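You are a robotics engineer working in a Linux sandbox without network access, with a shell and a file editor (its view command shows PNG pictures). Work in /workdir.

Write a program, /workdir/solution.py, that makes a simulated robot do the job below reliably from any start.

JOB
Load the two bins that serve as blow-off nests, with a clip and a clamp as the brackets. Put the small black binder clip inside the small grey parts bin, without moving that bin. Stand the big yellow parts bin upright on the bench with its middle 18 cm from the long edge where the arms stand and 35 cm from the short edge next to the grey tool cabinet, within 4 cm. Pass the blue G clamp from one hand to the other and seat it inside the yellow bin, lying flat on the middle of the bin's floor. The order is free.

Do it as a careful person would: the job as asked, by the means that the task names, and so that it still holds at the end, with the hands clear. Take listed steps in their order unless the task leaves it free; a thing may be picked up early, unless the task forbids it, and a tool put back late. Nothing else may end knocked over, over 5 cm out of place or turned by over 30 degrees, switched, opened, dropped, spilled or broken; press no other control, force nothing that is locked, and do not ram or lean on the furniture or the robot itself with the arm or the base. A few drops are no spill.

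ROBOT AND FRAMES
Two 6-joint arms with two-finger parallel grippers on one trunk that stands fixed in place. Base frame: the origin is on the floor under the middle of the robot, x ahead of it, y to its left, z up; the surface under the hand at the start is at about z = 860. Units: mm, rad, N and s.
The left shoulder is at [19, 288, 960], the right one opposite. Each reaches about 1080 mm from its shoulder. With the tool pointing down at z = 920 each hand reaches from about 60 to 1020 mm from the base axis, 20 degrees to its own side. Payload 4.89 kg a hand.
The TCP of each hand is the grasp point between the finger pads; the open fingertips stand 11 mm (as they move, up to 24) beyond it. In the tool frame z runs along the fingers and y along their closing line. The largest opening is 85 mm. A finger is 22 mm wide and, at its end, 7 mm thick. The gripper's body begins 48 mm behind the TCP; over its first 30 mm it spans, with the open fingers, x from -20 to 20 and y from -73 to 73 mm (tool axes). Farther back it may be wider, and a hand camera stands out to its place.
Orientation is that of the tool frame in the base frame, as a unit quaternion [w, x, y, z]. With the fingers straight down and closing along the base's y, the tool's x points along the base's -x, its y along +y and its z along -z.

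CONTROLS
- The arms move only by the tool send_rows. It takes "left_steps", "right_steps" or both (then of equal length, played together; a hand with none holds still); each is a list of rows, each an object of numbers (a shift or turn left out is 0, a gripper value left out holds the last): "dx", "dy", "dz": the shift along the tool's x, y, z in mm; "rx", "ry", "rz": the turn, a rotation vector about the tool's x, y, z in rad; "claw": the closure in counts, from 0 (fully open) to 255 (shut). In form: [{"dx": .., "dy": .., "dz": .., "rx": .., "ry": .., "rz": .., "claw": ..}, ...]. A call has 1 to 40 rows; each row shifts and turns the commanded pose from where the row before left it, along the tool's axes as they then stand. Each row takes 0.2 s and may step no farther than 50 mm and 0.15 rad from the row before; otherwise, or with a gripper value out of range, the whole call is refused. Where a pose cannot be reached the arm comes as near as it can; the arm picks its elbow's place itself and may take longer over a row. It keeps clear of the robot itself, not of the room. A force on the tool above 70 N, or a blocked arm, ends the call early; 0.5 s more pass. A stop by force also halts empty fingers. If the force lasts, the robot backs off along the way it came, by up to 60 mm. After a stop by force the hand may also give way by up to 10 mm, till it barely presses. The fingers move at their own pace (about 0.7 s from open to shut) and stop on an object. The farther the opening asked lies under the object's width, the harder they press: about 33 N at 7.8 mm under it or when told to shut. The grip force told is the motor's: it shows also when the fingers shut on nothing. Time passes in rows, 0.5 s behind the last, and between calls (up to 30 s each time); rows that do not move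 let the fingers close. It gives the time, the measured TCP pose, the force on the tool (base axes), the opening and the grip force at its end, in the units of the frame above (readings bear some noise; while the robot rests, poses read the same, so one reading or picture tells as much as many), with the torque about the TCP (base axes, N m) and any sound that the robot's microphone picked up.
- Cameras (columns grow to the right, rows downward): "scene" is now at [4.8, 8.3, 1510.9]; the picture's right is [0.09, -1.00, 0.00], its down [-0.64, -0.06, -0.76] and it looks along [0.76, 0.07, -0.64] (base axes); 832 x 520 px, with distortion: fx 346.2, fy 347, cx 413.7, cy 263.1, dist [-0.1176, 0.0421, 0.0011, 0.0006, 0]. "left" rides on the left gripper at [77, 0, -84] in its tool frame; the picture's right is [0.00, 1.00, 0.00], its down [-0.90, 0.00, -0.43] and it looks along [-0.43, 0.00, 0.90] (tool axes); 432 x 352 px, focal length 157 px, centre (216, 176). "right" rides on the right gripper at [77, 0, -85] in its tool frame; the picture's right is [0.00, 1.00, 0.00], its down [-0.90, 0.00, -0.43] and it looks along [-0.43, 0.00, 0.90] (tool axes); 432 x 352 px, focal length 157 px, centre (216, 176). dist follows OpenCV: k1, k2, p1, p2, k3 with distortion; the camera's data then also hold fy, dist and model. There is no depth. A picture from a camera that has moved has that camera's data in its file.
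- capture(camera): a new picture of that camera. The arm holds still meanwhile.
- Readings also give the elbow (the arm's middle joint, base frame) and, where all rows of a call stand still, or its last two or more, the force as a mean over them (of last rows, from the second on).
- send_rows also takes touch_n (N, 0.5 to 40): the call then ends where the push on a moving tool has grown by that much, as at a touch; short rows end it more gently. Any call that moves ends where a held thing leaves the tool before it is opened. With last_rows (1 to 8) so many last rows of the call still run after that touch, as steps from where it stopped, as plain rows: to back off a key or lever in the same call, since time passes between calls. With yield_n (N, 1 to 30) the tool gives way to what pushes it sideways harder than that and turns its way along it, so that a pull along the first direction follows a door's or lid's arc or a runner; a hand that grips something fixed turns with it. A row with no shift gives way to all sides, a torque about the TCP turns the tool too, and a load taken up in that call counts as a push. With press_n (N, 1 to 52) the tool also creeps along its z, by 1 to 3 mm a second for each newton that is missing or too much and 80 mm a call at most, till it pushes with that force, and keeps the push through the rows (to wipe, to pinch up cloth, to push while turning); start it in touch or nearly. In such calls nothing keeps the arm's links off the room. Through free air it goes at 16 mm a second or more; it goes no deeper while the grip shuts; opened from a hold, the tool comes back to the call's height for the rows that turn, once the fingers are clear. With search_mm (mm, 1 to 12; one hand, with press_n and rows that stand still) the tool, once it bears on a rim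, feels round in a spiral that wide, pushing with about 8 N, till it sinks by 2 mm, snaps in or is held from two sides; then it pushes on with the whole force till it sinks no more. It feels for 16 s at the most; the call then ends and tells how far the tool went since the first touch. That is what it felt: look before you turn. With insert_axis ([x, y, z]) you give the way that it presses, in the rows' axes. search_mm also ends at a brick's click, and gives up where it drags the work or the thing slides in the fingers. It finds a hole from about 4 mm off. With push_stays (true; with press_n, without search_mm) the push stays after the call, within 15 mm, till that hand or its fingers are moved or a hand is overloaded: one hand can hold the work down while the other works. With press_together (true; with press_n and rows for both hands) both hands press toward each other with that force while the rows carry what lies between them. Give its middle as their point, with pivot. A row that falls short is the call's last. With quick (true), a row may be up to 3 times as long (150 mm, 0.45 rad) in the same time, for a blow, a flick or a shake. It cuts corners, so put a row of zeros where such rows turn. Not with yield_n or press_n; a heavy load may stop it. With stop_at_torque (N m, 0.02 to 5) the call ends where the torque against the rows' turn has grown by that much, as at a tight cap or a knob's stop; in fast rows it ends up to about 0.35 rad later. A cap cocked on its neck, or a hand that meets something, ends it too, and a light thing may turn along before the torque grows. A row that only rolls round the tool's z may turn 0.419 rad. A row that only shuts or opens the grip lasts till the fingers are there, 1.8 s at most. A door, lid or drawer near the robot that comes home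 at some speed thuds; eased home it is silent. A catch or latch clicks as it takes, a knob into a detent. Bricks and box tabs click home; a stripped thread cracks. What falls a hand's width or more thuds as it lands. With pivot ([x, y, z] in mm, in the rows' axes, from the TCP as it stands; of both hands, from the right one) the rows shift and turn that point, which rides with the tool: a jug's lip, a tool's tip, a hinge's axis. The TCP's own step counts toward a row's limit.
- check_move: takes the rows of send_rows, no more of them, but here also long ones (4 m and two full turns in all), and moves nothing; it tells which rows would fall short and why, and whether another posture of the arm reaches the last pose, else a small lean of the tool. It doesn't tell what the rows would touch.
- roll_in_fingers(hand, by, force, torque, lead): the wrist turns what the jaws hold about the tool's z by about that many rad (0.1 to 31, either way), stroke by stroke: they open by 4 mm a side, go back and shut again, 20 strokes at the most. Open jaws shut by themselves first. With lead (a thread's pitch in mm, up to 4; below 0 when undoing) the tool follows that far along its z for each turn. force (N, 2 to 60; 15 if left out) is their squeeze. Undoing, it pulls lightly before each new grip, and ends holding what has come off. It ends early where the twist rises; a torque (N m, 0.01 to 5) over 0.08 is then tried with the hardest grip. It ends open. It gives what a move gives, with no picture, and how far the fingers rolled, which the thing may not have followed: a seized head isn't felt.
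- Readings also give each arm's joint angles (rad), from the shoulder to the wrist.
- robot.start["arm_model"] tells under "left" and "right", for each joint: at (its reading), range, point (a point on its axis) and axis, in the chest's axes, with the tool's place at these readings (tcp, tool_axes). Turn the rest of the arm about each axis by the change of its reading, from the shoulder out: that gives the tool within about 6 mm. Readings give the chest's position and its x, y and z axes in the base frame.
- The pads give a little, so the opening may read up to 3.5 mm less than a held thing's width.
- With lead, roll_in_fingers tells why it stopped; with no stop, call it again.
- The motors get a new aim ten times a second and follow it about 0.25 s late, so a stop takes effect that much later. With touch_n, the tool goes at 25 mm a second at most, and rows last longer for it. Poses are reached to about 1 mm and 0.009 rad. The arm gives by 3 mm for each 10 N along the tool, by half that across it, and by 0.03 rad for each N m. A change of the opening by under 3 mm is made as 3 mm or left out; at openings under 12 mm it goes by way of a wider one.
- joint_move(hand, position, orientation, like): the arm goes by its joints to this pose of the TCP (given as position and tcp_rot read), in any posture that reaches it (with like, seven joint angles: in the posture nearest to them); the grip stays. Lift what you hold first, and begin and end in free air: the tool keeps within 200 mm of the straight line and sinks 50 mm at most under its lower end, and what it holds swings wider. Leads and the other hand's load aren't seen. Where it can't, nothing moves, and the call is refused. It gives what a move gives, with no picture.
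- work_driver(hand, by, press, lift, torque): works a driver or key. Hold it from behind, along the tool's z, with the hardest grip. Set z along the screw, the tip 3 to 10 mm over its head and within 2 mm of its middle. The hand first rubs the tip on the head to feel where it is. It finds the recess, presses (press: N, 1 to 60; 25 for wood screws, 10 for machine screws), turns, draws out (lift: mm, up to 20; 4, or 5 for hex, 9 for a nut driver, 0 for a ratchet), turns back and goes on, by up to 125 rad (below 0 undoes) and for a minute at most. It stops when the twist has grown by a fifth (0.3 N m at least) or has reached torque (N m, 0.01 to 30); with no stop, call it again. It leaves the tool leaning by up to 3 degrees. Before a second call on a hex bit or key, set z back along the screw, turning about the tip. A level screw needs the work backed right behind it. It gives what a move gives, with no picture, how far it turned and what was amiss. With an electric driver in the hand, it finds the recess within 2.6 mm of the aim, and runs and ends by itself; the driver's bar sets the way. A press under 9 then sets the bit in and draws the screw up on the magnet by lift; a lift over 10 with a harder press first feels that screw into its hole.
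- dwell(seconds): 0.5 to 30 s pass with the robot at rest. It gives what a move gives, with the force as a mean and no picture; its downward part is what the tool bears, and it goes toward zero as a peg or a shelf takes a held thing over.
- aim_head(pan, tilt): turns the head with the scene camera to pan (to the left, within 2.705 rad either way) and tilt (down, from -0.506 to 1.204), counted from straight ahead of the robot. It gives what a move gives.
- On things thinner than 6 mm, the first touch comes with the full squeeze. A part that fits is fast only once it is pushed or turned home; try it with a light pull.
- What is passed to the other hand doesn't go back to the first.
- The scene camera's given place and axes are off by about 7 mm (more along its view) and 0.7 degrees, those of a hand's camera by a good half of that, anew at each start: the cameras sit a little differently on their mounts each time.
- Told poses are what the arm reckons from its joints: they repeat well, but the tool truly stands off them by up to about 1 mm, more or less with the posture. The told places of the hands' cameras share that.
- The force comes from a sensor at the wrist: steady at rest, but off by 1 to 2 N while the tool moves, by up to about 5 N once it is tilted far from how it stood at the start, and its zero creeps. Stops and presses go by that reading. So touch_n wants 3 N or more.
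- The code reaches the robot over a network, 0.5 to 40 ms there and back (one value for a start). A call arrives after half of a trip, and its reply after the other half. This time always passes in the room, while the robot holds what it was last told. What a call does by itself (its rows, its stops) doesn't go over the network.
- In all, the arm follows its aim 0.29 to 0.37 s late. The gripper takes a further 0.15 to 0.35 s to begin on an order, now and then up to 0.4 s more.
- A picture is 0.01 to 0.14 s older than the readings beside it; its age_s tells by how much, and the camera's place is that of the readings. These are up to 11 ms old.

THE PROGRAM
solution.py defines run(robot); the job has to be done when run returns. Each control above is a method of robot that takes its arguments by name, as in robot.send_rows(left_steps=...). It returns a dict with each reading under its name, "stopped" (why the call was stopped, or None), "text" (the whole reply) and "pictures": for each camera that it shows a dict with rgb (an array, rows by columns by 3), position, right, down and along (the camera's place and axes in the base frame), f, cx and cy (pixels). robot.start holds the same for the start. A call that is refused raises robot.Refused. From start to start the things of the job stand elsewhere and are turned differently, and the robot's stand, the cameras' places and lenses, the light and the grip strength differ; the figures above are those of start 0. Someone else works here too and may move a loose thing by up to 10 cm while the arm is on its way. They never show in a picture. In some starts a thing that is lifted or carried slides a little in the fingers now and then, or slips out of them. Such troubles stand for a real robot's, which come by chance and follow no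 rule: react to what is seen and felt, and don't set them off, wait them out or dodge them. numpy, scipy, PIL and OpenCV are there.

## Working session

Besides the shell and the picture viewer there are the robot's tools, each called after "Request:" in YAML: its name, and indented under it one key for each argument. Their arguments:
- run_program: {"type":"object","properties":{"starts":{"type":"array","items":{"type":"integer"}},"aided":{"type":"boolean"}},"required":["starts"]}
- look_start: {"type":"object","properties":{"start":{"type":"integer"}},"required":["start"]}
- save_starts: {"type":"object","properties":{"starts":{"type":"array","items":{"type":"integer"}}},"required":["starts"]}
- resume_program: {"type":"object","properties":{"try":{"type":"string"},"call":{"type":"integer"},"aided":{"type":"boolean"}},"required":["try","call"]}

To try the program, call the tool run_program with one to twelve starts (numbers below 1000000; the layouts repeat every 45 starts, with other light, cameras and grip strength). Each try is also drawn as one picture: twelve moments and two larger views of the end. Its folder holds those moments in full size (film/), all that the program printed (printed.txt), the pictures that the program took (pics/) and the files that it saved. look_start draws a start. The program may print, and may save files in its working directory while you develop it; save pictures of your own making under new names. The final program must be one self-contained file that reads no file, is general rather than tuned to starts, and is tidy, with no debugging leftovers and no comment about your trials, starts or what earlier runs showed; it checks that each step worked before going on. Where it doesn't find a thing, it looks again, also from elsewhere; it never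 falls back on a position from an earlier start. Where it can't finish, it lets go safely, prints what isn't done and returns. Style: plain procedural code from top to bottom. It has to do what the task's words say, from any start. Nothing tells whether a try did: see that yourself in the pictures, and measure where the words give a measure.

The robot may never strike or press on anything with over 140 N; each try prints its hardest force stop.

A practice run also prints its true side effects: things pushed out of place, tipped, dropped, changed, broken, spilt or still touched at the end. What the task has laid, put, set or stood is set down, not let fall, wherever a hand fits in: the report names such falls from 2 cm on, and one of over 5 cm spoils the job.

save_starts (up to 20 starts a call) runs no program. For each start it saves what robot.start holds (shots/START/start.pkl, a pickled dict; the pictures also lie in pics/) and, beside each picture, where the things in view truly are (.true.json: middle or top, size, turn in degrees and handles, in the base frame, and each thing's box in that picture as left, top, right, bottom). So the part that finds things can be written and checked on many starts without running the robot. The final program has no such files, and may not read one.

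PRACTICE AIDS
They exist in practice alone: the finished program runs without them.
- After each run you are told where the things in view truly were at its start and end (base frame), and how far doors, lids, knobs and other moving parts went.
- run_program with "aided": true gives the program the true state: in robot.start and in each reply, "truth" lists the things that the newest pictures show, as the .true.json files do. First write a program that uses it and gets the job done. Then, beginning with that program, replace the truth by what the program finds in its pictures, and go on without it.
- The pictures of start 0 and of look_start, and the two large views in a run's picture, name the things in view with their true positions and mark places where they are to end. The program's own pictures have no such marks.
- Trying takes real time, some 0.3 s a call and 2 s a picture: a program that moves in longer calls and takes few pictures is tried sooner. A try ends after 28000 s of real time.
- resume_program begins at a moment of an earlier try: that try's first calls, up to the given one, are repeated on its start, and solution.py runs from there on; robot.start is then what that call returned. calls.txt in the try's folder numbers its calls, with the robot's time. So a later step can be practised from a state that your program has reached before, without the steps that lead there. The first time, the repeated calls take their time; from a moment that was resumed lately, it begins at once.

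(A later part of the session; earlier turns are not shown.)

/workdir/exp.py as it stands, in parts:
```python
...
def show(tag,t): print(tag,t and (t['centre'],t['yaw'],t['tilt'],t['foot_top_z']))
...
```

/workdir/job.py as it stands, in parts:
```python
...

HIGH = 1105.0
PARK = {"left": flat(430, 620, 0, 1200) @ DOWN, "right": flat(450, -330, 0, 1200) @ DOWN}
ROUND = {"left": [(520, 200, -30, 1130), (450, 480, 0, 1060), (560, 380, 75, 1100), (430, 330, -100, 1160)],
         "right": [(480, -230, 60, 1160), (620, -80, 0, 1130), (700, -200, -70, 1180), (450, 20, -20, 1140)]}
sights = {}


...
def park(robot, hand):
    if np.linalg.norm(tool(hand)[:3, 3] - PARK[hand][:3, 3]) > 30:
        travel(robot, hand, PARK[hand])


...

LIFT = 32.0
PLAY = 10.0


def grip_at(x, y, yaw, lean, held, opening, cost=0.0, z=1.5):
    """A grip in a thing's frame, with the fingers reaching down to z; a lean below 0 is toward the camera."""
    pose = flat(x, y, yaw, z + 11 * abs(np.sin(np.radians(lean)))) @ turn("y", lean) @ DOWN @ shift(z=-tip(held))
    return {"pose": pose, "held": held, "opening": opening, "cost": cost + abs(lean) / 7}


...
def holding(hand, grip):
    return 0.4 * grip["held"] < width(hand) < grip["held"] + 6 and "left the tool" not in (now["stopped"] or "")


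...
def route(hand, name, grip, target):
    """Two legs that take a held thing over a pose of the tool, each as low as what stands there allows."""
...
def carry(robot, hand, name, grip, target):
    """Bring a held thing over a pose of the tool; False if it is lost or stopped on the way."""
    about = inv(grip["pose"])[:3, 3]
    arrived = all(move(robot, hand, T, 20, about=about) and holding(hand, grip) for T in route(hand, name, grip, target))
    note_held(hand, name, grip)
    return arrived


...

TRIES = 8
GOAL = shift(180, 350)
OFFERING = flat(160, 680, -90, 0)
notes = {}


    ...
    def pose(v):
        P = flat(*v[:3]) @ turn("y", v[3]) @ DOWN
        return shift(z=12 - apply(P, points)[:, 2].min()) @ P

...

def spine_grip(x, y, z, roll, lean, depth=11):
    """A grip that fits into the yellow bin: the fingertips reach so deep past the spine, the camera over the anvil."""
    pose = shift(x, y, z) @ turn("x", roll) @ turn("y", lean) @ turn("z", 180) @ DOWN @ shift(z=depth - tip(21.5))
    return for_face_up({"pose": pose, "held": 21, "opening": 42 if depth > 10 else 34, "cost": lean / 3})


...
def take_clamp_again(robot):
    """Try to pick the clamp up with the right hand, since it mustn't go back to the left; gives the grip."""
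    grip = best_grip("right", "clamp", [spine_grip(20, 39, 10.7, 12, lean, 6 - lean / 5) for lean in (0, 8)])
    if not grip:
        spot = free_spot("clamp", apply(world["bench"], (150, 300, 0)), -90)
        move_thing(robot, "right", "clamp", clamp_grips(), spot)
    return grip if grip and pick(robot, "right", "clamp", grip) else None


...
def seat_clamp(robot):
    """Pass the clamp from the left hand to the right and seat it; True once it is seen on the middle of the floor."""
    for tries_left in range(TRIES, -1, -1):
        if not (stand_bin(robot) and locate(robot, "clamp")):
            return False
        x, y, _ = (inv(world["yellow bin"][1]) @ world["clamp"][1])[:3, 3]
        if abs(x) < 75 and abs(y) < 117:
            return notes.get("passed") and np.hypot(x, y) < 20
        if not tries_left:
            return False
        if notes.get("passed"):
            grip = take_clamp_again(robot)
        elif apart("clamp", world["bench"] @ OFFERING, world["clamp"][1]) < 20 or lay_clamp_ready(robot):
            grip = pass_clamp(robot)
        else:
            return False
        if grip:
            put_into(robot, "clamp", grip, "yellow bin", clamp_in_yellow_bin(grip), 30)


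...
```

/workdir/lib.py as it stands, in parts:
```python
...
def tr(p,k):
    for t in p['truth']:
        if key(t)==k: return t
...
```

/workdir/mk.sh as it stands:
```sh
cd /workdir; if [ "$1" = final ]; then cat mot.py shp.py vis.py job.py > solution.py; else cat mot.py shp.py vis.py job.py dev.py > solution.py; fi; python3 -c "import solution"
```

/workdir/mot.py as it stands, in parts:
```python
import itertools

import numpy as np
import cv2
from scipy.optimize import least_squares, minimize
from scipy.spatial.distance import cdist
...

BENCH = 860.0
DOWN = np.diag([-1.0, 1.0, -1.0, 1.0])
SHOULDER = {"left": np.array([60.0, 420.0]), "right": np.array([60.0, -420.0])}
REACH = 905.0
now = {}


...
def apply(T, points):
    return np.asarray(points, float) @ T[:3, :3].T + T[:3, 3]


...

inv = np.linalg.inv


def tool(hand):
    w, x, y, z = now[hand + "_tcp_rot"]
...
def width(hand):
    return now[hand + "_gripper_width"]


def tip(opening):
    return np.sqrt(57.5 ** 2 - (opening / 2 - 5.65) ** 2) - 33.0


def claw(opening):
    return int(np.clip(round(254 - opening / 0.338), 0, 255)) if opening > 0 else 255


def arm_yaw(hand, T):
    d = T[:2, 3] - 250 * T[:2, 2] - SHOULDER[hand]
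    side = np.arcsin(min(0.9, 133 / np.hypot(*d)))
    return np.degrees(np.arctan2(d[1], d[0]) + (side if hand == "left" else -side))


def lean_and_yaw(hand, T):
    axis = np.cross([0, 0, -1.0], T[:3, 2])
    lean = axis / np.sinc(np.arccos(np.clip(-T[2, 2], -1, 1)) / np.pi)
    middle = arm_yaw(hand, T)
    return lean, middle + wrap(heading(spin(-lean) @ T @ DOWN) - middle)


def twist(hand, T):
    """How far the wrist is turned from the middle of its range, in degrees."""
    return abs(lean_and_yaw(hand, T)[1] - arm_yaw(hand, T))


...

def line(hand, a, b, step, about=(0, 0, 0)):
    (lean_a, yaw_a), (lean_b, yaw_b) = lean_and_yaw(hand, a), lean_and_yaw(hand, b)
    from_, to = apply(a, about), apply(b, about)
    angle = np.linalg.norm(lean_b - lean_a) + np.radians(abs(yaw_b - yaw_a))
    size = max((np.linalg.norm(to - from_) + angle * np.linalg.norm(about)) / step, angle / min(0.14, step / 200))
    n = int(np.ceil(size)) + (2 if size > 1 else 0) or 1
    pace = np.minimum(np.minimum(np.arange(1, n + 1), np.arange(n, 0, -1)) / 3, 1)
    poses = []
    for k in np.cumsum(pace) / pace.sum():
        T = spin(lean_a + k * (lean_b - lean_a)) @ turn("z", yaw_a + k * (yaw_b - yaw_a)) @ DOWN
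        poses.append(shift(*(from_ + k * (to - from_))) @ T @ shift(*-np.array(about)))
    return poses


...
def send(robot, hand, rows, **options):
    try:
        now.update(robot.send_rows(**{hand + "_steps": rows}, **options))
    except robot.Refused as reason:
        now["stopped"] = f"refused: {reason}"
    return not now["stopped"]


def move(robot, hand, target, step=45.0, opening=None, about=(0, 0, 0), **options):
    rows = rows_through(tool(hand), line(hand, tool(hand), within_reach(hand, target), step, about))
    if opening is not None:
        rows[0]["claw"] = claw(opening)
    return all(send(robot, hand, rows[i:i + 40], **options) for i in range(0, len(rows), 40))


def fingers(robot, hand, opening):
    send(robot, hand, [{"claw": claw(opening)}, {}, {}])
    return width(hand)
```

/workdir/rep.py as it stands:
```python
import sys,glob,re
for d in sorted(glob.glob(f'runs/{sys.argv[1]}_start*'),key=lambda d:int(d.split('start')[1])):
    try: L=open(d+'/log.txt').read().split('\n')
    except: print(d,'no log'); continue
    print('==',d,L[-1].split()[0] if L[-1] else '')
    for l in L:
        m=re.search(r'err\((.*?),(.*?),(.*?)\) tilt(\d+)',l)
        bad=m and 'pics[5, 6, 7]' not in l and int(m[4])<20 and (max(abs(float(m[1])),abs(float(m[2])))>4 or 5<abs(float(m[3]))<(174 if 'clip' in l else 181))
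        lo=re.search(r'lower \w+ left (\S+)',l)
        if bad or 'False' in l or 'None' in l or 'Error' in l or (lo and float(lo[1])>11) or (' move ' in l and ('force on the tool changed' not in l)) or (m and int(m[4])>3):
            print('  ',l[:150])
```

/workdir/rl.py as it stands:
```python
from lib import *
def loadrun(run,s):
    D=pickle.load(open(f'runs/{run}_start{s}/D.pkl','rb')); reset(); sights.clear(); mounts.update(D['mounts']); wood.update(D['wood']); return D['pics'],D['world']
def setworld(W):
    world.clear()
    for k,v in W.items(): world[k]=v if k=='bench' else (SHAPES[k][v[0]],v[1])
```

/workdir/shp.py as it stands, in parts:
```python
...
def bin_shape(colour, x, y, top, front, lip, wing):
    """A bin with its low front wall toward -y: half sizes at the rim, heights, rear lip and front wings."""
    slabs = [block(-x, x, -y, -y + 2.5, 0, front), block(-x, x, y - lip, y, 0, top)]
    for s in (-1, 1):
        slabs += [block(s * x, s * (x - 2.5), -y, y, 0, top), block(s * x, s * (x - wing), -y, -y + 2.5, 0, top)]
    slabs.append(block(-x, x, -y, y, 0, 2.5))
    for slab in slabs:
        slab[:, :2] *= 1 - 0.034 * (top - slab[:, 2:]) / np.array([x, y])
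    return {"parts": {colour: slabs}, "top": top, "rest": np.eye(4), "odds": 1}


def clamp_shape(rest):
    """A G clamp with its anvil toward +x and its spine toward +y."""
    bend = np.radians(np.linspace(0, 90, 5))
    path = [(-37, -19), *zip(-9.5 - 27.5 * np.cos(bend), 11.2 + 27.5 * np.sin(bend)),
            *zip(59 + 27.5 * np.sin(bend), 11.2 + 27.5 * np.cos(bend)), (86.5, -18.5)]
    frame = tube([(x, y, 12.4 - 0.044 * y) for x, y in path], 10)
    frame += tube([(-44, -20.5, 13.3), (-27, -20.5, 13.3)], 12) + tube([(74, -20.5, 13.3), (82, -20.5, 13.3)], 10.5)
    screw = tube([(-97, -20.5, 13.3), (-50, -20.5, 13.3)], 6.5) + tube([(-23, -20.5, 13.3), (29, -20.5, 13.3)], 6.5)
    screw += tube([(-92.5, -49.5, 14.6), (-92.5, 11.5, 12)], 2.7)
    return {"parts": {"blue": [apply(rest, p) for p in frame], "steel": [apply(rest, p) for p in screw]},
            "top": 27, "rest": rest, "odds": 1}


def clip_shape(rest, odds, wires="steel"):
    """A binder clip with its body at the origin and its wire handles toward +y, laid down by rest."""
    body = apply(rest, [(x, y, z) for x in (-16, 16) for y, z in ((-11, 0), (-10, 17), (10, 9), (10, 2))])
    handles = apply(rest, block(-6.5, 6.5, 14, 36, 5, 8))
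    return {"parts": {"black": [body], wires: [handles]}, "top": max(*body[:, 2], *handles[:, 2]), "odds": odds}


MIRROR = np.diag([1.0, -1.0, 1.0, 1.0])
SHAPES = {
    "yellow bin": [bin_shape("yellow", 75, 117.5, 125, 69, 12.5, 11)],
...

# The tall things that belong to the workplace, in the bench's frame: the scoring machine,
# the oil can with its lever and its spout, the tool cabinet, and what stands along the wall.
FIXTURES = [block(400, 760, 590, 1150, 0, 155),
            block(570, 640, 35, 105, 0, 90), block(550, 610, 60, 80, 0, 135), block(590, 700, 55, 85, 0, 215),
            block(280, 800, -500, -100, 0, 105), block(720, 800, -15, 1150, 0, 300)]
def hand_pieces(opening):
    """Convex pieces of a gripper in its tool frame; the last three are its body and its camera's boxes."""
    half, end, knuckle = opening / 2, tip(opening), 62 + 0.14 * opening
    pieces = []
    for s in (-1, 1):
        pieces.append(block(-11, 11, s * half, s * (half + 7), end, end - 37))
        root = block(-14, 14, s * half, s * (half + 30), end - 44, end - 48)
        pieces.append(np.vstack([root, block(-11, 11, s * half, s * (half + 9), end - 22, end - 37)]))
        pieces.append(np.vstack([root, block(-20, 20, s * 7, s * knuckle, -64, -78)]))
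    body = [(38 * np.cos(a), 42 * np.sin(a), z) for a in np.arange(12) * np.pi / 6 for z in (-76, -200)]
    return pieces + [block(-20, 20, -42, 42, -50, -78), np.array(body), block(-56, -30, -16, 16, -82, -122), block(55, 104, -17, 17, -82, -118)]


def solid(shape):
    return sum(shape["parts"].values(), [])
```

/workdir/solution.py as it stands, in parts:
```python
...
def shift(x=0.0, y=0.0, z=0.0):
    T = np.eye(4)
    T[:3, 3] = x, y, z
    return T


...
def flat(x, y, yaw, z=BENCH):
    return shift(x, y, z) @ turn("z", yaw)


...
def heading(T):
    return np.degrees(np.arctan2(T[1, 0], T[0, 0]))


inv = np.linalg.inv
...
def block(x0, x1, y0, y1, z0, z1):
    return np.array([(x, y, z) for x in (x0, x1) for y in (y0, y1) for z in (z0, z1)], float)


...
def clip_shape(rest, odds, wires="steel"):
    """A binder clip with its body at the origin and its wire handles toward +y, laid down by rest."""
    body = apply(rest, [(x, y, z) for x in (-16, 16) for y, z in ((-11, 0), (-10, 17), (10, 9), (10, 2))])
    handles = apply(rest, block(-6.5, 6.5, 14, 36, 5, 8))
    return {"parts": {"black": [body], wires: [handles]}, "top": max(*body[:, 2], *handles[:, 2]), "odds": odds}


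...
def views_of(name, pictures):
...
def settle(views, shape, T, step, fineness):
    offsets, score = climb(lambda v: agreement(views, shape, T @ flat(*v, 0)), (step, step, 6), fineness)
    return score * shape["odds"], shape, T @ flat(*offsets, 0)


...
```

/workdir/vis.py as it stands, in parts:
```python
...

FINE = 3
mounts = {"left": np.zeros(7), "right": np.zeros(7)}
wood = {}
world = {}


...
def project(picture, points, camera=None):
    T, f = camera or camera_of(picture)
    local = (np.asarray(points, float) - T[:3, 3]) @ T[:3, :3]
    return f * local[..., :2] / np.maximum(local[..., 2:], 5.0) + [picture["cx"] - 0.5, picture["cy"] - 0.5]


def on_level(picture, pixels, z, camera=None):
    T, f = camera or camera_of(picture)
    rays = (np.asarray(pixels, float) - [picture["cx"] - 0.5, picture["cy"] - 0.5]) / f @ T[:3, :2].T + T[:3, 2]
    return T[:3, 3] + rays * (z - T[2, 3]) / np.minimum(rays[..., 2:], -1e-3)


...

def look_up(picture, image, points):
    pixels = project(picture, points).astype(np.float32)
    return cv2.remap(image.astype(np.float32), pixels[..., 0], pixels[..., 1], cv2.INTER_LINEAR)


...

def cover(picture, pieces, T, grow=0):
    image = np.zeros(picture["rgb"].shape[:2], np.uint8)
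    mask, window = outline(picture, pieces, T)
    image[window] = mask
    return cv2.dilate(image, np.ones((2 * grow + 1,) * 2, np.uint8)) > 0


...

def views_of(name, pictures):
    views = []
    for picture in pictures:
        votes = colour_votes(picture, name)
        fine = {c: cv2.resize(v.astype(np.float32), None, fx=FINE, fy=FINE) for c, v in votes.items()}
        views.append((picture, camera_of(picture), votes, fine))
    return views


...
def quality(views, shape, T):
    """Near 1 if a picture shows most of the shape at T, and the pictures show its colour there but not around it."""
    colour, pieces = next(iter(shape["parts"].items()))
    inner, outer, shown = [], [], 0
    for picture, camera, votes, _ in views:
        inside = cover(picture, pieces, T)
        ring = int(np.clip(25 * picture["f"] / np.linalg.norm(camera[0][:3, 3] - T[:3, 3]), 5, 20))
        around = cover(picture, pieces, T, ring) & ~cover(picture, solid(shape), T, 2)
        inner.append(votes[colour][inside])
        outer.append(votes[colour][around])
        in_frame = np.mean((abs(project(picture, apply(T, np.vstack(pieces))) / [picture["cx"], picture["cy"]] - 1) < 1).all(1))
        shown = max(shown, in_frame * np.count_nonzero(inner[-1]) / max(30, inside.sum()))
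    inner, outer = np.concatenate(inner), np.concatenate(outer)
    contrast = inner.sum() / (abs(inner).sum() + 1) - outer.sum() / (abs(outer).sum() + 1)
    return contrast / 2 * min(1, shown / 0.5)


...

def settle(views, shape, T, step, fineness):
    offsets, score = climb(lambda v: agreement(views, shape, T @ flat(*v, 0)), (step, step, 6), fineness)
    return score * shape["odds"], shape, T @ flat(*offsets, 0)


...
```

Request:
run_program:
  starts: [26,27,28,24]
  aided: true

```text
start 26: the program ran to its end; ended at 124 s after 51 calls; force stops 0; side effects: none; picture: runs/016_start26/film.png
truly, at the start (base frame, mm): binder clip middle [315.0, 259.0, 868.0], turned -36.0 degrees; parts bin middle [662.0, -256.0, 897.0], turned 140.0 degrees; parts bin middle [431.0, -147.0, 922.0], turned -18.0 degrees; workbench front strip top [410.0, 500.0, 860.0], turned -90.0 degrees; g clamp middle [374.0, 451.0, 873.0], turned 140.0 degrees; blue scoring disc middle [601.0, 181.0, 861.0], turned -50.0 degrees; yellow disc left wing middle [576.0, -109.0, 861.0], turned to -0.0 degrees (shut 0.0, open 50.0); yellow scoring disc middle [607.0, -120.0, 861.0], turned 110.0 degrees; blue disc right wing middle [595.0, 148.0, 861.0], turned to -0.0 degrees (shut 0.0, open 50.0); blue disc left wing middle [635.0, 181.0, 861.0], turned to -0.0 degrees (shut 0.0, open 50.0); yellow disc left tip middle [580.0, -84.0, 861.0], turned to -0.0 degrees (shut 0.0, open 50.0); hand wheel middle [818.0, 225.0, 982.0], turned to -0.0 degrees (shut 0.0, open 360.0); blue disc right tip middle [619.0, 140.0, 861.0], turned to -0.0 degrees (shut 0.0, open 50.0); yellow disc right wing middle [624.0, -91.0, 861.0], turned to -0.0 degrees (shut 0.0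, open 50.0); small hex key middle [592.0, 119.0, 861.0], turned -75.0 degrees; blue disc left tip middle [639.0, 156.0, 861.0], turned to -0.0 degrees (shut 0.0, open 50.0)
truly, at the end (base frame, mm): binder clip middle [678.0, -243.0, 872.0], turned 159.0 degrees; parts bin middle [662.0, -256.0, 897.0], turned 140.0 degrees; parts bin middle [431.0, -147.0, 922.0], turned -18.0 degrees; workbench front strip top [410.0, 500.0, 860.0], turned -90.0 degrees; g clamp middle [374.0, 451.0, 873.0], turned 140.0 degrees; yellow disc left wing middle [576.0, -109.0, 861.0], turned to -0.0 degrees (shut 0.0, open 50.0); light test card middle [585.0, 830.0, 860.0], its own corners [[558.0, 873.0, 860.0], [564.0, 783.0, 860.0], [612.0, 787.0, 860.0], [606.0, 876.0, 860.0]], 100% lying open; yellow scoring disc middle [607.0, -120.0, 861.0], turned 110.0 degrees; left anvil wheel middle [750.0, 639.0, 912.0], turned to -0.0 degrees (shut 0.0, open 360.0); yellow disc left tip middle [580.0, -84.0, 861.0], turned to -0.0 degrees (shut 0.0, open 50.0); plain shaft middle [750.0, 500.0, 912.0], turned to -0.0 degrees (shut 0.0, open 360.0); grooved roller middle [750.0, 491.0, 912.0], turned to -0.0 degrees (shut 0.0, open 360.0); roller sleeve middle [750.0, 491.0, 912.0], slid to 0.0 (shut 0.0, open 55.0)
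truly, parts that move: yellow disc left wing turns from 0 (shut) to 50 (open) degrees: -0 at the start, -0 to -0 on the way, -0 at the end; blue disc right wing turns from 0 (shut) to 50 (open) degrees: -0 at the start, -0 to -0 on the way, -0 at the end; blue disc left wing turns from 0 (shut) to 50 (open) degrees: -0 at the start, -0 to -0 on the way, -0 at the end; yellow disc left tip turns from 0 (shut) to 50 (open) degrees: -0 at the start, -0 to -0 on the way, -0 at the end; hand wheel turns from 0 (shut) to 360 (open) degrees: -0 at the start, -0 to -0 on the way, -0 at the end; blue disc right tip turns from 0 (shut) to 50 (open) degrees: -0 at the start, -0 to -0 on the way, -0 at the end; yellow disc right wing turns from 0 (shut) to 50 (open) degrees: -0 at the start, -0 to -0 on the way, -0 at the end; blue disc left tip turns from 0 (shut) to 50 (open) degrees: -0 at the start, -0 to -0 on the way, -0 at the end

start 27: the program ran to its end; ended at 442 s after 171 calls; force stops 1, the hardest at 70 N; side effects: none; picture: runs/016_start27/film.png
truly, at the start (base frame, mm): binder clip middle [589.0, 200.0, 868.0], turned -54.0 degrees; parts bin middle [875.0, -263.0, 897.0], turned 0.0 degrees; parts bin middle [480.0, -225.0, 922.0], turned -115.0 degrees; workbench front strip top [510.0, 500.0, 860.0], turned -90.0 degrees; g clamp middle [471.0, 375.0, 873.0], turned 128.0 degrees; yellow disc left wing middle [676.0, -109.0, 861.0], turned to -0.0 degrees (shut 0.0, open 50.0); blue scoring disc middle [701.0, 181.0, 861.0], turned -50.0 degrees; blue disc right wing middle [695.0, 148.0, 861.0], turned to -0.0 degrees (shut 0.0, open 50.0); yellow disc left tip middle [680.0, -84.0, 861.0], turned to -0.0 degrees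 (shut 0.0, open 50.0); yellow scoring disc middle [707.0, -120.0, 861.0], turned 110.0 degrees; small hex key middle [692.0, 119.0, 861.0], turned -75.0 degrees; blue disc right tip middle [719.0, 140.0, 861.0], turned to -0.0 degrees (shut 0.0, open 50.0); blue disc left wing middle [735.0, 181.0, 861.0], turned to -0.0 degrees (shut 0.0, open 50.0); yellow disc right tip middle [705.0, -75.0, 861.0], turned to -0.0 degrees (shut 0.0, open 50.0); blue disc left tip middle [739.0, 156.0, 861.0], turned to -0.0 degrees (shut 0.0, open 50.0); yellow disc right wing middle [724.0, -91.0, 861.0], turned to -0.0 degrees (shut 0.0, open 50.0)
truly, at the end (base frame, mm): binder clip middle [885.0, -302.0, 872.0], turned 163.0 degrees; parts bin middle [875.0, -265.0, 897.0], turned 0.0 degrees; parts bin middle [480.0, -225.0, 922.0], turned -115.0 degrees; workbench front strip top [510.0, 500.0, 860.0], turned -90.0 degrees; g clamp middle [471.0, 375.0, 873.0], turned 128.0 degrees
truly, parts that move: yellow disc left wing turns from 0 (shut) to 50 (open) degrees: -0 at the start, -0 to -0 on the way, -0 at the end; blue disc right wing turns from 0 (shut) to 50 (open) degrees: -0 at the start, -0 to -0 on the way, -0 at the end; yellow disc left tip turns from 0 (shut) to 50 (open) degrees: -0 at the start, -0 to -0 on the way, -0 at the end; blue disc right tip turns from 0 (shut) to 50 (open) degrees: -0 at the start, -0 to -0 on the way, -0 at the end; blue disc left wing turns from 0 (shut) to 50 (open) degrees: -0 at the start, -0 to -0 on the way, -0 at the end; yellow disc right tip turns from 0 (shut) to 50 (open) degrees: -0 at the start, -0 to -0 on the way, -0 at the end; blue disc left tip turns from 0 (shut) to 50 (open) degrees: -0 at the start, -0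 to -0 on the way, -0 at the end; yellow disc right wing turns from 0 (shut) to 50 (open) degrees: -0 at the start, -0 to -0 on the way, -0 at the end

start 28: the program ran to its end; ended at 116 s after 49 calls; force stops 0; side effects: none; picture: runs/016_start28/film.png
truly, at the start (base frame, mm): binder clip middle [605.0, 7.0, 868.0], turned -149.0 degrees; parts bin middle [817.0, -282.0, 897.0], turned 58.0 degrees; parts bin middle [491.0, -163.0, 922.0], turned 69.0 degrees; workbench front strip top [510.0, 500.0, 860.0], turned -90.0 degrees; g clamp middle [564.0, 459.0, 873.0], turned -147.0 degrees; yellow disc left wing middle [676.0, -109.0, 861.0], turned to -0.0 degrees (shut 0.0, open 50.0); yellow disc left tip middle [680.0, -84.0, 861.0], turned to -0.0 degrees (shut 0.0, open 50.0); yellow scoring disc middle [707.0, -120.0, 861.0], turned 110.0 degrees; small hex key middle [692.0, 119.0, 861.0], turned -75.0 degrees; blue disc right wing middle [695.0, 148.0, 861.0], turned to -0.0 degrees (shut 0.0, open 50.0); blue scoring disc middle [701.0, 181.0, 861.0], turned -50.0 degrees; yellow disc right tip middle [705.0, -75.0, 861.0], turned to -0.0 degrees (shut 0.0, open 50.0); yellow disc right wing middle [724.0, -91.0, 861.0], turned to -0.0 degrees (shut 0.0, open 50.0); blue disc right tip middle [719.0, 140.0, 861.0], turned to -0.0 degrees (shut 0.0, open 50.0)
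truly, at the end (base frame, mm): binder clip middle [827.0, -301.0, 875.0], turned 56.0 degrees; parts bin middle [817.0, -282.0, 897.0], turned 58.0 degrees; parts bin middle [491.0, -163.0, 922.0], turned 69.0 degrees; workbench front strip top [510.0, 500.0, 860.0], turned -90.0 degrees; g clamp middle [564.0, 459.0, 873.0], turned -147.0 degrees
truly, parts that move: yellow disc left wing turns from 0 (shut) to 50 (open) degrees: -0 at the start, -0 to -0 on the way, -0 at the end; yellow disc left tip turns from 0 (shut) to 50 (open) degrees: -0 at the start, -0 to -0 on the way, -0 at the end; blue disc right wing turns from 0 (shut) to 50 (open) degrees: -0 at the start, -0 to -0 on the way, -0 at the end; yellow disc right tip turns from 0 (shut) to 50 (open) degrees: -0 at the start, -0 to -0 on the way, -0 at the end; yellow disc right wing turns from 0 (shut) to 50 (open) degrees: -0 at the start, -0 to -0 on the way, -0 at the end; blue disc right tip turns from 0 (shut) to 50 (open) degrees: -0 at the start, -0 to -0 on the way, -0 at the end; blue disc left wing turns from 0 (shut) to 50 (open) degrees: -0 at the start, -0 to -0 on the way, -0 at the end; blue disc left tip turns from 0 (shut) to 50 (open) degrees: -0 at the start, -0 to -0 on the way, -0 at the end

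start 24: the program ran to its end; ended at 111 s after 49 calls; force stops 0; side effects: none; picture: runs/016_start24/film.png
truly, at the start (base frame, mm): binder clip middle [369.0, 51.0, 868.0], turned 47.0 degrees; parts bin middle [704.0, -253.0, 897.0], turned 11.0 degrees; parts bin middle [501.0, -155.0, 922.0], turned -4.0 degrees; workbench front strip top [460.0, 500.0, 860.0], turned -90.0 degrees; g clamp middle [506.0, 438.0, 873.0], turned -61.0 degrees
truly, at the end (base frame, mm): binder clip middle [708.0, -263.0, 872.0], turned 45.0 degrees; parts bin middle [704.0, -253.0, 897.0], turned 11.0 degrees; parts bin middle [501.0, -155.0, 922.0], turned -4.0 degrees; workbench front strip top [460.0, 500.0, 860.0], turned -90.0 degrees; g clamp middle [506.0, 438.0, 873.0], turned -61.0 degrees; light test card middle [635.0, 830.0, 860.0], its own corners [[608.0, 873.0, 860.0], [614.0, 783.0, 860.0], [662.0, 787.0, 860.0], [656.0, 876.0, 860.0]], 100% lying open; yellow scoring disc middle [657.0, -120.0, 861.0], turned 110.0 degrees
truly, parts that move: blue disc right wing turns from 0 (shut) to 50 (open) degrees: -0 at the start, -0 to -0 on the way, -0 at the end; blue disc right tip turns from 0 (shut) to 50 (open) degrees: -0 at the start, -0 to -0 on the way, -0 at the end; blue disc left wing turns from 0 (shut) to 50 (open) degrees: -0 at the start, -0 to -0 on the way, -0 at the end; blue disc left tip turns from 0 (shut) to 50 (open) degrees: -0 at the start, -0 to -0 on the way, -0 at the end; hand wheel turns from 0 (shut) to 360 (open) degrees: -0 at the start, -0 to -0 on the way, -0 at the end; right anvil wheel turns from 0 (shut) to 360 (open) degrees: -0 at the start, -0 to -0 on the way, -0 at the end; yellow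 disc right tip turns from 0 (shut) to 50 (open) degrees: -0 at the start, -0 to -0 on the way, -0 at the end; yellow disc right wing turns from 0 (shut) to 50 (open) degrees: -0 at the start, -0 to -0 on the way, -0 at the end
```

```bash
cd /workdir && python3 rep.py 016 | cut -c1-170; awk '$1>=50' runs/016_start27/log.txt | grep -v "find yellow\|find grey\|marks" | cut -c1-170 | head -70
```

```text
== runs/016_start24 108
== runs/016_start26 121
      70 move right to (314,258,1105|-34) off [ 1.4 -0.2 -2.7] 1deg w68.4 F[-0.1, -0.3, 0.4]  
== runs/016_start27 437
      91 pick right clip False w56.7 
     138 move right to (587,197,917|-58) off [ 0.7 -0.1 -9.6] 1deg w0.0 F[0.0, 0.7, -0.3] stopped in row 4 (right hand): the held thing left the tool; th
     138 carry clip False w0.0 
     146 put_aside == None 
     193 move right to (604,211,917|-63) off [  2.1   0.4 -10.9] 1deg w0.0 F[-0.9, 0.4, -1.2] stopped in row 4 (right hand): the held thing left the tool
     193 carry clip False w0.0 
     201 put_aside == None 
     226 move left to (430,620,1200|180) off [-3.1 -0.9 -1.8] 1deg w85.0 F[0.0, -0.2, 0.0]  
     248 move right to (620,218,918|-65) off [ 0.3  0.1 -0.5] 0deg w21.3 F[-0.5, 1.1, -0.9] stopped in row 4 (right hand): the held thing left the tool; 
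     248 carry clip False w21.3 
     256 put_aside == None 
     285 move right to (622,220,1105|-65) off [-3.4  1.1 -0.3] 0deg w68.9 F[-0.3, -0.6, -1.1]  
     306 pick right clip False w56.7 
     355 pick right clip False w56.3 
== runs/016_start28 113
      61 move right to (607,9,1105|-148) off [ 0.8  1.7 -0.2] 2deg w68.0 F[0.5, -2.0, -0.4]  
   62 find clip True pics[9] v0 (579,193,860|-51) q0.82 err(-0.1,0.7,2.6) tilt0 
   62 best_grip right clip (0,12,22|-0) lean[-0. -0.] held47 open69 
   72 still_there clip True pics[9, 10] v0 (578,191,860|-52) q0.94 err(0.4,-0.6,2.2) tilt0 
   77 still_there clip True pics[9, 10, 11] v0 (577,191,860|-57) q0.98 err(0.0,-1.0,-2.9) tilt0 
   91 pick right clip False w56.7 
  111 find clip True pics[14] v0 (576,191,860|-55) q0.85 err(-0.7,0.4,-0.7) tilt0 
  111 best_grip right clip (0,12,22|-0) lean[-0. -0.] held47 open69 
  121 still_there clip True pics[14, 15] v0 (576,189,860|-56) q0.96 err(0.5,-0.5,-2.2) tilt0 
  126 still_there clip True pics[14, 15, 16] v0 (576,190,860|-58) q0.98 err(0.0,-0.4,-3.9) tilt0 
  132 pick right clip True w19.6 
  132 clip_in_grey_bin (-1,-33,37|165) 
  132 route (587,197,917|-58) (780,-152,917|165) (780,-152,999|165) (875,-297,999|165) 
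  138 move right to (587,197,917|-58) off [ 0.7 -0.1 -9.6] 1deg w0.0 F[0.0, 0.7, -0.3] stopped in row 4 (right hand): the held thing left the tool; the commanded pose is 
  138 carry clip False w0.0 
  146 put_aside == None 
  167 find clip True pics[19] v0 (593,207,860|-62) q0.84 err(-0.5,-0.8,-0.6) tilt0 
  167 best_grip right clip (0,12,22|-0) lean[-0. -0.] held47 open69 
  177 still_there clip True pics[19, 20] v0 (593,206,860|-59) q0.97 err(-0.2,-1.5,1.8) tilt0 
  182 still_there clip True pics[19, 20, 21] v0 (594,205,860|-63) q0.98 err(0.7,-0.9,-2.1) tilt0 
  188 pick right clip True w22.4 
  188 clip_in_grey_bin (-1,-33,37|165) 
  188 route (604,211,917|-63) (780,-152,917|166) (780,-152,999|166) (875,-296,999|166) 
  193 move right to (604,211,917|-63) off [  2.1   0.4 -10.9] 1deg w0.0 F[-0.9, 0.4, -1.2] stopped in row 4 (right hand): the held thing left the tool; the commanded pose
  193 carry clip False w0.0 
  201 put_aside == None 
  222 find clip True pics[24] v0 (610,215,860|-62) q0.80 err(-0.9,0.3,0.6) tilt0 
  222 best_grip right clip (0,12,22|-0) lean[-0. -0.] held47 open69 
  226 move left to (430,620,1200|180) off [-3.1 -0.9 -1.8] 1deg w85.0 F[0.0, -0.2, 0.0]  
  232 still_there clip True pics[24, 25] v0 (609,213,860|-62) q0.94 err(-0.1,-1.0,1.3) tilt0 
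  237 still_there clip True pics[24, 25, 26] v0 (609,213,860|-65) q0.99 err(0.4,-1.1,-1.9) tilt0 
  243 pick right clip True w52.8 
  243 clip_in_grey_bin (-1,-33,37|166) 
  243 route (620,218,918|-65) (780,-152,918|166) (780,-152,999|166) (875,-296,999|166) 
  248 move right to (620,218,918|-65) off [ 0.3  0.1 -0.5] 0deg w21.3 F[-0.5, 1.1, -0.9] stopped in row 4 (right hand): the held thing left the tool; the commanded pose i
  248 carry clip False w21.3 
  256 put_aside == None 
  277 find clip True pics[29] v0 (611,214,860|-65) q0.78 err(-0.3,1.3,1.0) tilt0 
  277 best_grip right clip (0,12,22|-0) lean[-0. -0.] held47 open69 
  285 move right to (622,220,1105|-65) off [-3.4  1.1 -0.3] 0deg w68.9 F[-0.3, -0.6, -1.1]  
  287 still_there clip True pics[29, 30] v0 (610,214,860|-63) q0.94 err(-0.1,0.2,3.0) tilt0 
  292 still_there clip True pics[29, 30, 31] v0 (609,213,860|-68) q0.98 err(0.2,-0.5,-1.8) tilt0 
  306 pick right clip False w56.7 
  327 find clip True pics[34] v0 (629,222,860|-67) q0.85 err(-0.6,-0.6,0.6) tilt0 
  327 best_grip right clip (0,12,22|-0) lean[-0. -0.] held47 open69 
  337 still_there clip True pics[34, 35] v0 (629,221,860|-70) q0.96 err(0.2,-0.8,-1.8) tilt0 
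  341 still_there clip True pics[34, 35, 36] v0 (628,221,860|-70) q0.98 err(0.4,-1.3,-2.0) tilt0 
  355 pick right clip False w56.3 
  376 find clip True pics[39] v0 (628,221,860|-68) q0.83 err(0.6,0.2,0.3) tilt0 
  376 best_grip right clip (0,12,22|-0) lean[-0. -0.] held47 open69 
  386 still_there clip True pics[39, 40] v0 (627,221,860|-69) q0.96 err(0.6,-1.1,-1.1) tilt0 
  391 still_there clip True pics[39, 40, 41] v0 (626,221,860|-70) q0.98 err(0.5,-1.3,-2.0) tilt0 
  397 pick right clip True w52.8 
  397 clip_in_grey_bin (-1,-33,37|165) 
  397 route (638,225,917|-70) (780,-152,917|166) (780,-152,999|166) (875,-296,999|166) 
  413 carry clip True w52.8 
  413 still_there grey bin True pics[32, 37, 42] v0 (876,-263,860|0) q0.91 err(1.2,0.1,0.5) tilt0 
  422 lower right left 0.5 w52.8 F[0.1, 2.2, -0.4] 
  435 put_clip == True [28s]
  437 put_clip == True 
```

```bash
cd /workdir && sh mk.sh && cat > q14.py <<'E'
from rl import *
import glob,re
import solution as S
items=[]
for d in sorted(glob.glob('runs/01[3-6]_start*')):
    run,s=re.search(r'(\d+)_start(\d+)',d).groups()
    L=[l for l in open(d+'/log.txt') if 'still_there clip True' in l and 'tilt0' in l and ' v0 ' in l]
    if len(L)<2: continue
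    ns=eval(re.search(r'pics(\[.*?\])',L[1])[1])
    P,W=loadrun(run,s); setworld(P[ns[-1]]['world'])
    t=tr(P[ns[-1]],'clip')
    if not t: continue
    items.append((views_of('clip',[P[n] for n in ns]),flat(t['centre'][0],t['centre'][1],t['yaw'])@shift(0,-13.5)))
print(len(items))
def mk(y0,y1,z0,z1,ys=-11):
    sh=clip_shape(np.eye(4),1); sh['parts']['steel']=[block(-6.5,6.5,y0,y1,z0,z1)]; return sh
for a in ((14,36,5,8),(14,39,5,8),(14,36,1,4),(14,39,1,4),(14,39,1,6),(14,40,0,3)):
    sh=mk(*a); E=[];Sc=[]
    for v,X in items:
        sc,_,T=settle(v,sh,X,2,0.03); D=inv(X)@T; E.append((D[0,3],D[1,3],heading(D))); Sc.append(sc)
    E=np.array(E); print(a,np.mean(Sc).round(1),E.mean(0).round(2),E.std(0).round(2),abs(E).max(0).round(1))
E
python3 q14.py
```

```text
25
(14, 36, 5, 8) 1432.3 [ 0.03  0.01 -0.16] [0.8  0.81 1.8 ] [2.4 1.6 3.6]
(14, 39, 5, 8) 1477.5 [ 0.09 -0.21 -0.34] [0.79 0.8  1.83] [2.4 1.6 4.7]
(14, 36, 1, 4) 1422.1 [-0.    0.01  0.06] [0.81 0.79 1.91] [2.3 1.7 4.8]
(14, 39, 1, 4) 1470.8 [ 0.02 -0.1   0.34] [0.81 0.83 1.65] [2.5 1.6 5. ]
(14, 39, 1, 6) 1488.2 [ 0.05 -0.16  0.15] [0.75 0.8  1.67] [2.2 1.5 5.4]
(14, 40, 0, 3) 1479.3 [ 0.01 -0.23  0.13] [0.84 0.78 1.63] [2.3 1.6 5.2]
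```

```bash
cd /workdir && for f in mot shp vis job; do cp $f.py ${f}_v2.py; done && python3 - <<'E'
def sub(f, pairs):
    s=open(f).read()
    for a,b in pairs:
        assert s.count(a)==1,(f,a,s.count(a))
        s=s.replace(a,b)
    open(f,'w').write(s)

sub('mot.py',[
('import itertools\n\nimport numpy as np\nimport cv2\n',
'''"""Load the two blow-off nests: the clip into the grey bin, the yellow bin to its place, the clamp into that.

The things are found with the hands' cameras, by fitting their shapes to the colours in the pictures.
Each step of the job is a loop: look, end if the step is seen to be done, otherwise try it.
Poses are 4 x 4 matrices, in the base frame unless said otherwise; lengths are in mm and angles in degrees.
"""
import itertools

import cv2
import numpy as np
from numpy.linalg import inv, norm
'''),
('''BENCH = 860.0
DOWN = np.diag([-1.0, 1.0, -1.0, 1.0])
SHOULDER = {"left": np.array([60.0, 420.0]), "right": np.array([60.0, -420.0])}
REACH = 905.0
now = {}
''','''
# ---------------------------------------------------------------- poses and motion

BENCH = 860.0                              # height of the bench's top
DOWN = np.diag([-1.0, 1.0, -1.0, 1.0])     # the tool pointing straight down
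SHOULDER = {"left": np.array([60.0, 420.0]), "right": np.array([60.0, -420.0])}
REACH = 905.0                              # from the shoulder to the wrist
now = {}                                   # the robot's latest readings
'''),
('inv = np.linalg.inv\n\n\n',''),
('def tip(opening):\n','def tip(opening):\n    """How far the fingertips stand beyond the TCP."""\n'),
('def arm_yaw(hand, T):\n','def arm_yaw(hand, T):\n    """The tool\'s yaw at which the wrist is in the middle of its range."""\n'),
('def lean_and_yaw(hand, T):\n','def lean_and_yaw(hand, T):\n    """The tool\'s lean from straight down, as a rotation vector, and its yaw within the wrist\'s range."""\n'),
('"""How far the wrist is turned from the middle of its range, in degrees."""','"""How far the wrist is turned from the middle of its range."""'),
('def line(hand, a, b, step, about=(0, 0, 0)):\n','def line(hand, a, b, step, about=(0, 0, 0)):\n    """Poses that take a point of the tool straight from a to b, starting and ending gently."""\n'),
('def move(robot, hand, target, step=45.0, opening=None, about=(0, 0, 0), **options):\n','def move(robot, hand, target, step=45.0, opening=None, about=(0, 0, 0), **options):\n    """Move the tool straight to a pose, by about step a row; False if it is stopped."""\n'),
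('''    send(robot, hand, [{"claw": claw(opening)}, {}, {}])
    return width(hand)
''','''    send(robot, hand, [{"claw": claw(opening)}, {}, {}])
'''),
])

sub('shp.py',[
('''    return {"parts": {colour: slabs}, "top": top, "rest": np.eye(4), "odds": 1}''','''    return {"parts": {colour: slabs}, "top": top, "odds": 1}'''),
('''"""A G clamp with its anvil toward +x and its spine toward +y."""''','''"""A G clamp with its anvil toward +x and its spine toward +y, laid down by rest."""'''),
('((-11, 0), (-10, 17), (10, 9), (10, 2))','((-11, 0), (-10, 17), (10, 9), (10, 2))'),
('block(-6.5, 6.5, 14, 36, 5, 8)','block(-6.5, 6.5, 14, 40, 1, 6)'),
('''MIRROR = np.diag([1.0, -1.0, 1.0, 1.0])
SHAPES = {''','''# For each thing, a shape for each way that it can lie: its convex pieces by colour, its height, and how likely it is.
MIRROR = np.diag([1.0, -1.0, 1.0, 1.0])
SHAPES = {'''),
('''}


# The tall things''','''}

# The tall things'''),
('''    return pieces + [block(-20, 20, -42, 42, -50, -78), np.array(body), block(-56, -30, -16, 16, -82, -122), block(55, 104, -17, 17, -82, -118)]
''','''    pieces += [block(-20, 20, -42, 42, -50, -78), np.array(body)]
    return pieces + [block(-56, -30, -16, 16, -82, -122), block(55, 104, -17, 17, -82, -118)]
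'''),
('def solid(shape):\n','def solid(shape):\n    """All pieces of a shape."""\n'),
])

sub('vis.py',[
('''FINE = 3
mounts = {"left": np.zeros(7), "right": np.zeros(7)}
wood = {}
world = {}
''','''FINE = 3                                                # shapes are fitted to a third of a pixel
mounts = {"left": np.zeros(7), "right": np.zeros(7)}    # each camera's error: shift, turn and focal length
wood = {}                                               # the bench's tint and brightness in each camera
world = {}                                              # the bench's frame, and each thing's shape and pose
'''),
('def on_level(picture, pixels, z, camera=None):\n','def on_level(picture, pixels, z, camera=None):\n    """The points at the height z that these pixels show."""\n'),
('def look_up(picture, image, points):\n','def look_up(picture, image, points):\n    """The values of an image, made from a picture, where it shows a grid of points."""\n'),
('def cover(picture, pieces, T, grow=0):\n','def cover(picture, pieces, T, grow=0):\n    """The pixels that convex pieces cover, with a border."""\n'),
('def views_of(name, pictures):\n','def views_of(name, pictures):\n    """Each picture with its camera and its votes for a thing, plain and enlarged."""\n'),
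('''        in_frame = np.mean((abs(project(picture, apply(T, np.vstack(pieces))) / [picture["cx"], picture["cy"]] - 1) < 1).all(1))
''','''        corners = project(picture, apply(T, np.vstack(pieces))) / [picture["cx"], picture["cy"]]
        in_frame = np.mean((abs(corners - 1) < 1).all(1))
'''),
('def settle(views, shape, T, step, fineness):\n','def settle(views, shape, T, step, fineness):\n    """Slide and turn a shape on the bench to where it fits best; gives its score, the shape and its pose."""\n'),
])

sub('job.py',[
('''HIGH = 1105.0
PARK =''','''HIGH = 1105.0     # an empty hand passes over everything at this height
PARK ='''),
('''sights = {}
''','''sights = {}       # for each thing, the last pictures of it where it now lies
'''),
('''LIFT = 32.0
PLAY = 10.0
''','''LIFT = 32.0     # a held thing is carried this far over what is under it
PLAY = 10.0     # the fingers open by this much to let go
'''),
('''    arrived = all(move(robot, hand, T, 20, about=about) and holding(hand, grip) for T in route(hand, name, grip, target))
''','''    stops = route(hand, name, grip, target)
    arrived = all(move(robot, hand, T, 20, about=about) and holding(hand, grip) for T in stops)
'''),
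('''TRIES = 8
GOAL = shift(180, 350)
OFFERING = flat(160, 680, -90, 0)
notes = {}
''','''TRIES = 8
GOAL = shift(180, 350)               # the yellow bin's place in the bench's frame
OFFERING = flat(160, 680, -90, 0)    # where the clamp is laid for the pass, in the bench's frame
notes = {}
'''),
('''def spine_grip(x, y, z, roll, lean, depth=11):''','''def spine_grip(x, y, z, roll, lean, depth=11, opening=42):'''),
('''"opening": 42 if depth > 10 else 34''','''"opening": opening'''),
('''[spine_grip(20, 39, 10.7, 12, lean, 6 - lean / 5) for lean in (0, 8)]''','''[spine_grip(20, 39, 10.7, 12, lean, 6 - lean / 5, 34) for lean in (0, 8)]'''),
('np.hypot(x, y) < 20','np.hypot(x, y) < 25'),
])
import re
for f in ('mot','shp','vis','job'):
    s=open(f+'.py').read(); s=s.replace('np.linalg.norm(','norm('); open(f+'.py','w').write(s)
E
sh mk.sh final && awk 'length>120{print FILENAME": "FNR": "length}' solution.py; wc solution.py; python3 -m pyflakes solution.py 2>&1 | head; grep -n "fingers(" solution.py | grep -v "^[0-9]*: *fingers(\|def "; grep -n '"rest"' solution.py
```

```text
 1052  6466 48780 solution.py
python3.13: No module named pyflakes
196:            "top": 27, "rest": rest, "odds": 1}
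927:    rest = world["clamp"][0]["rest"]
```

```bash
cd /workdir
sed -i 's/np.linalg.norm(/np.linalg.norm(/' dev.py && sh mk.sh && grep -c "" solution.py
```

```text
1117
```

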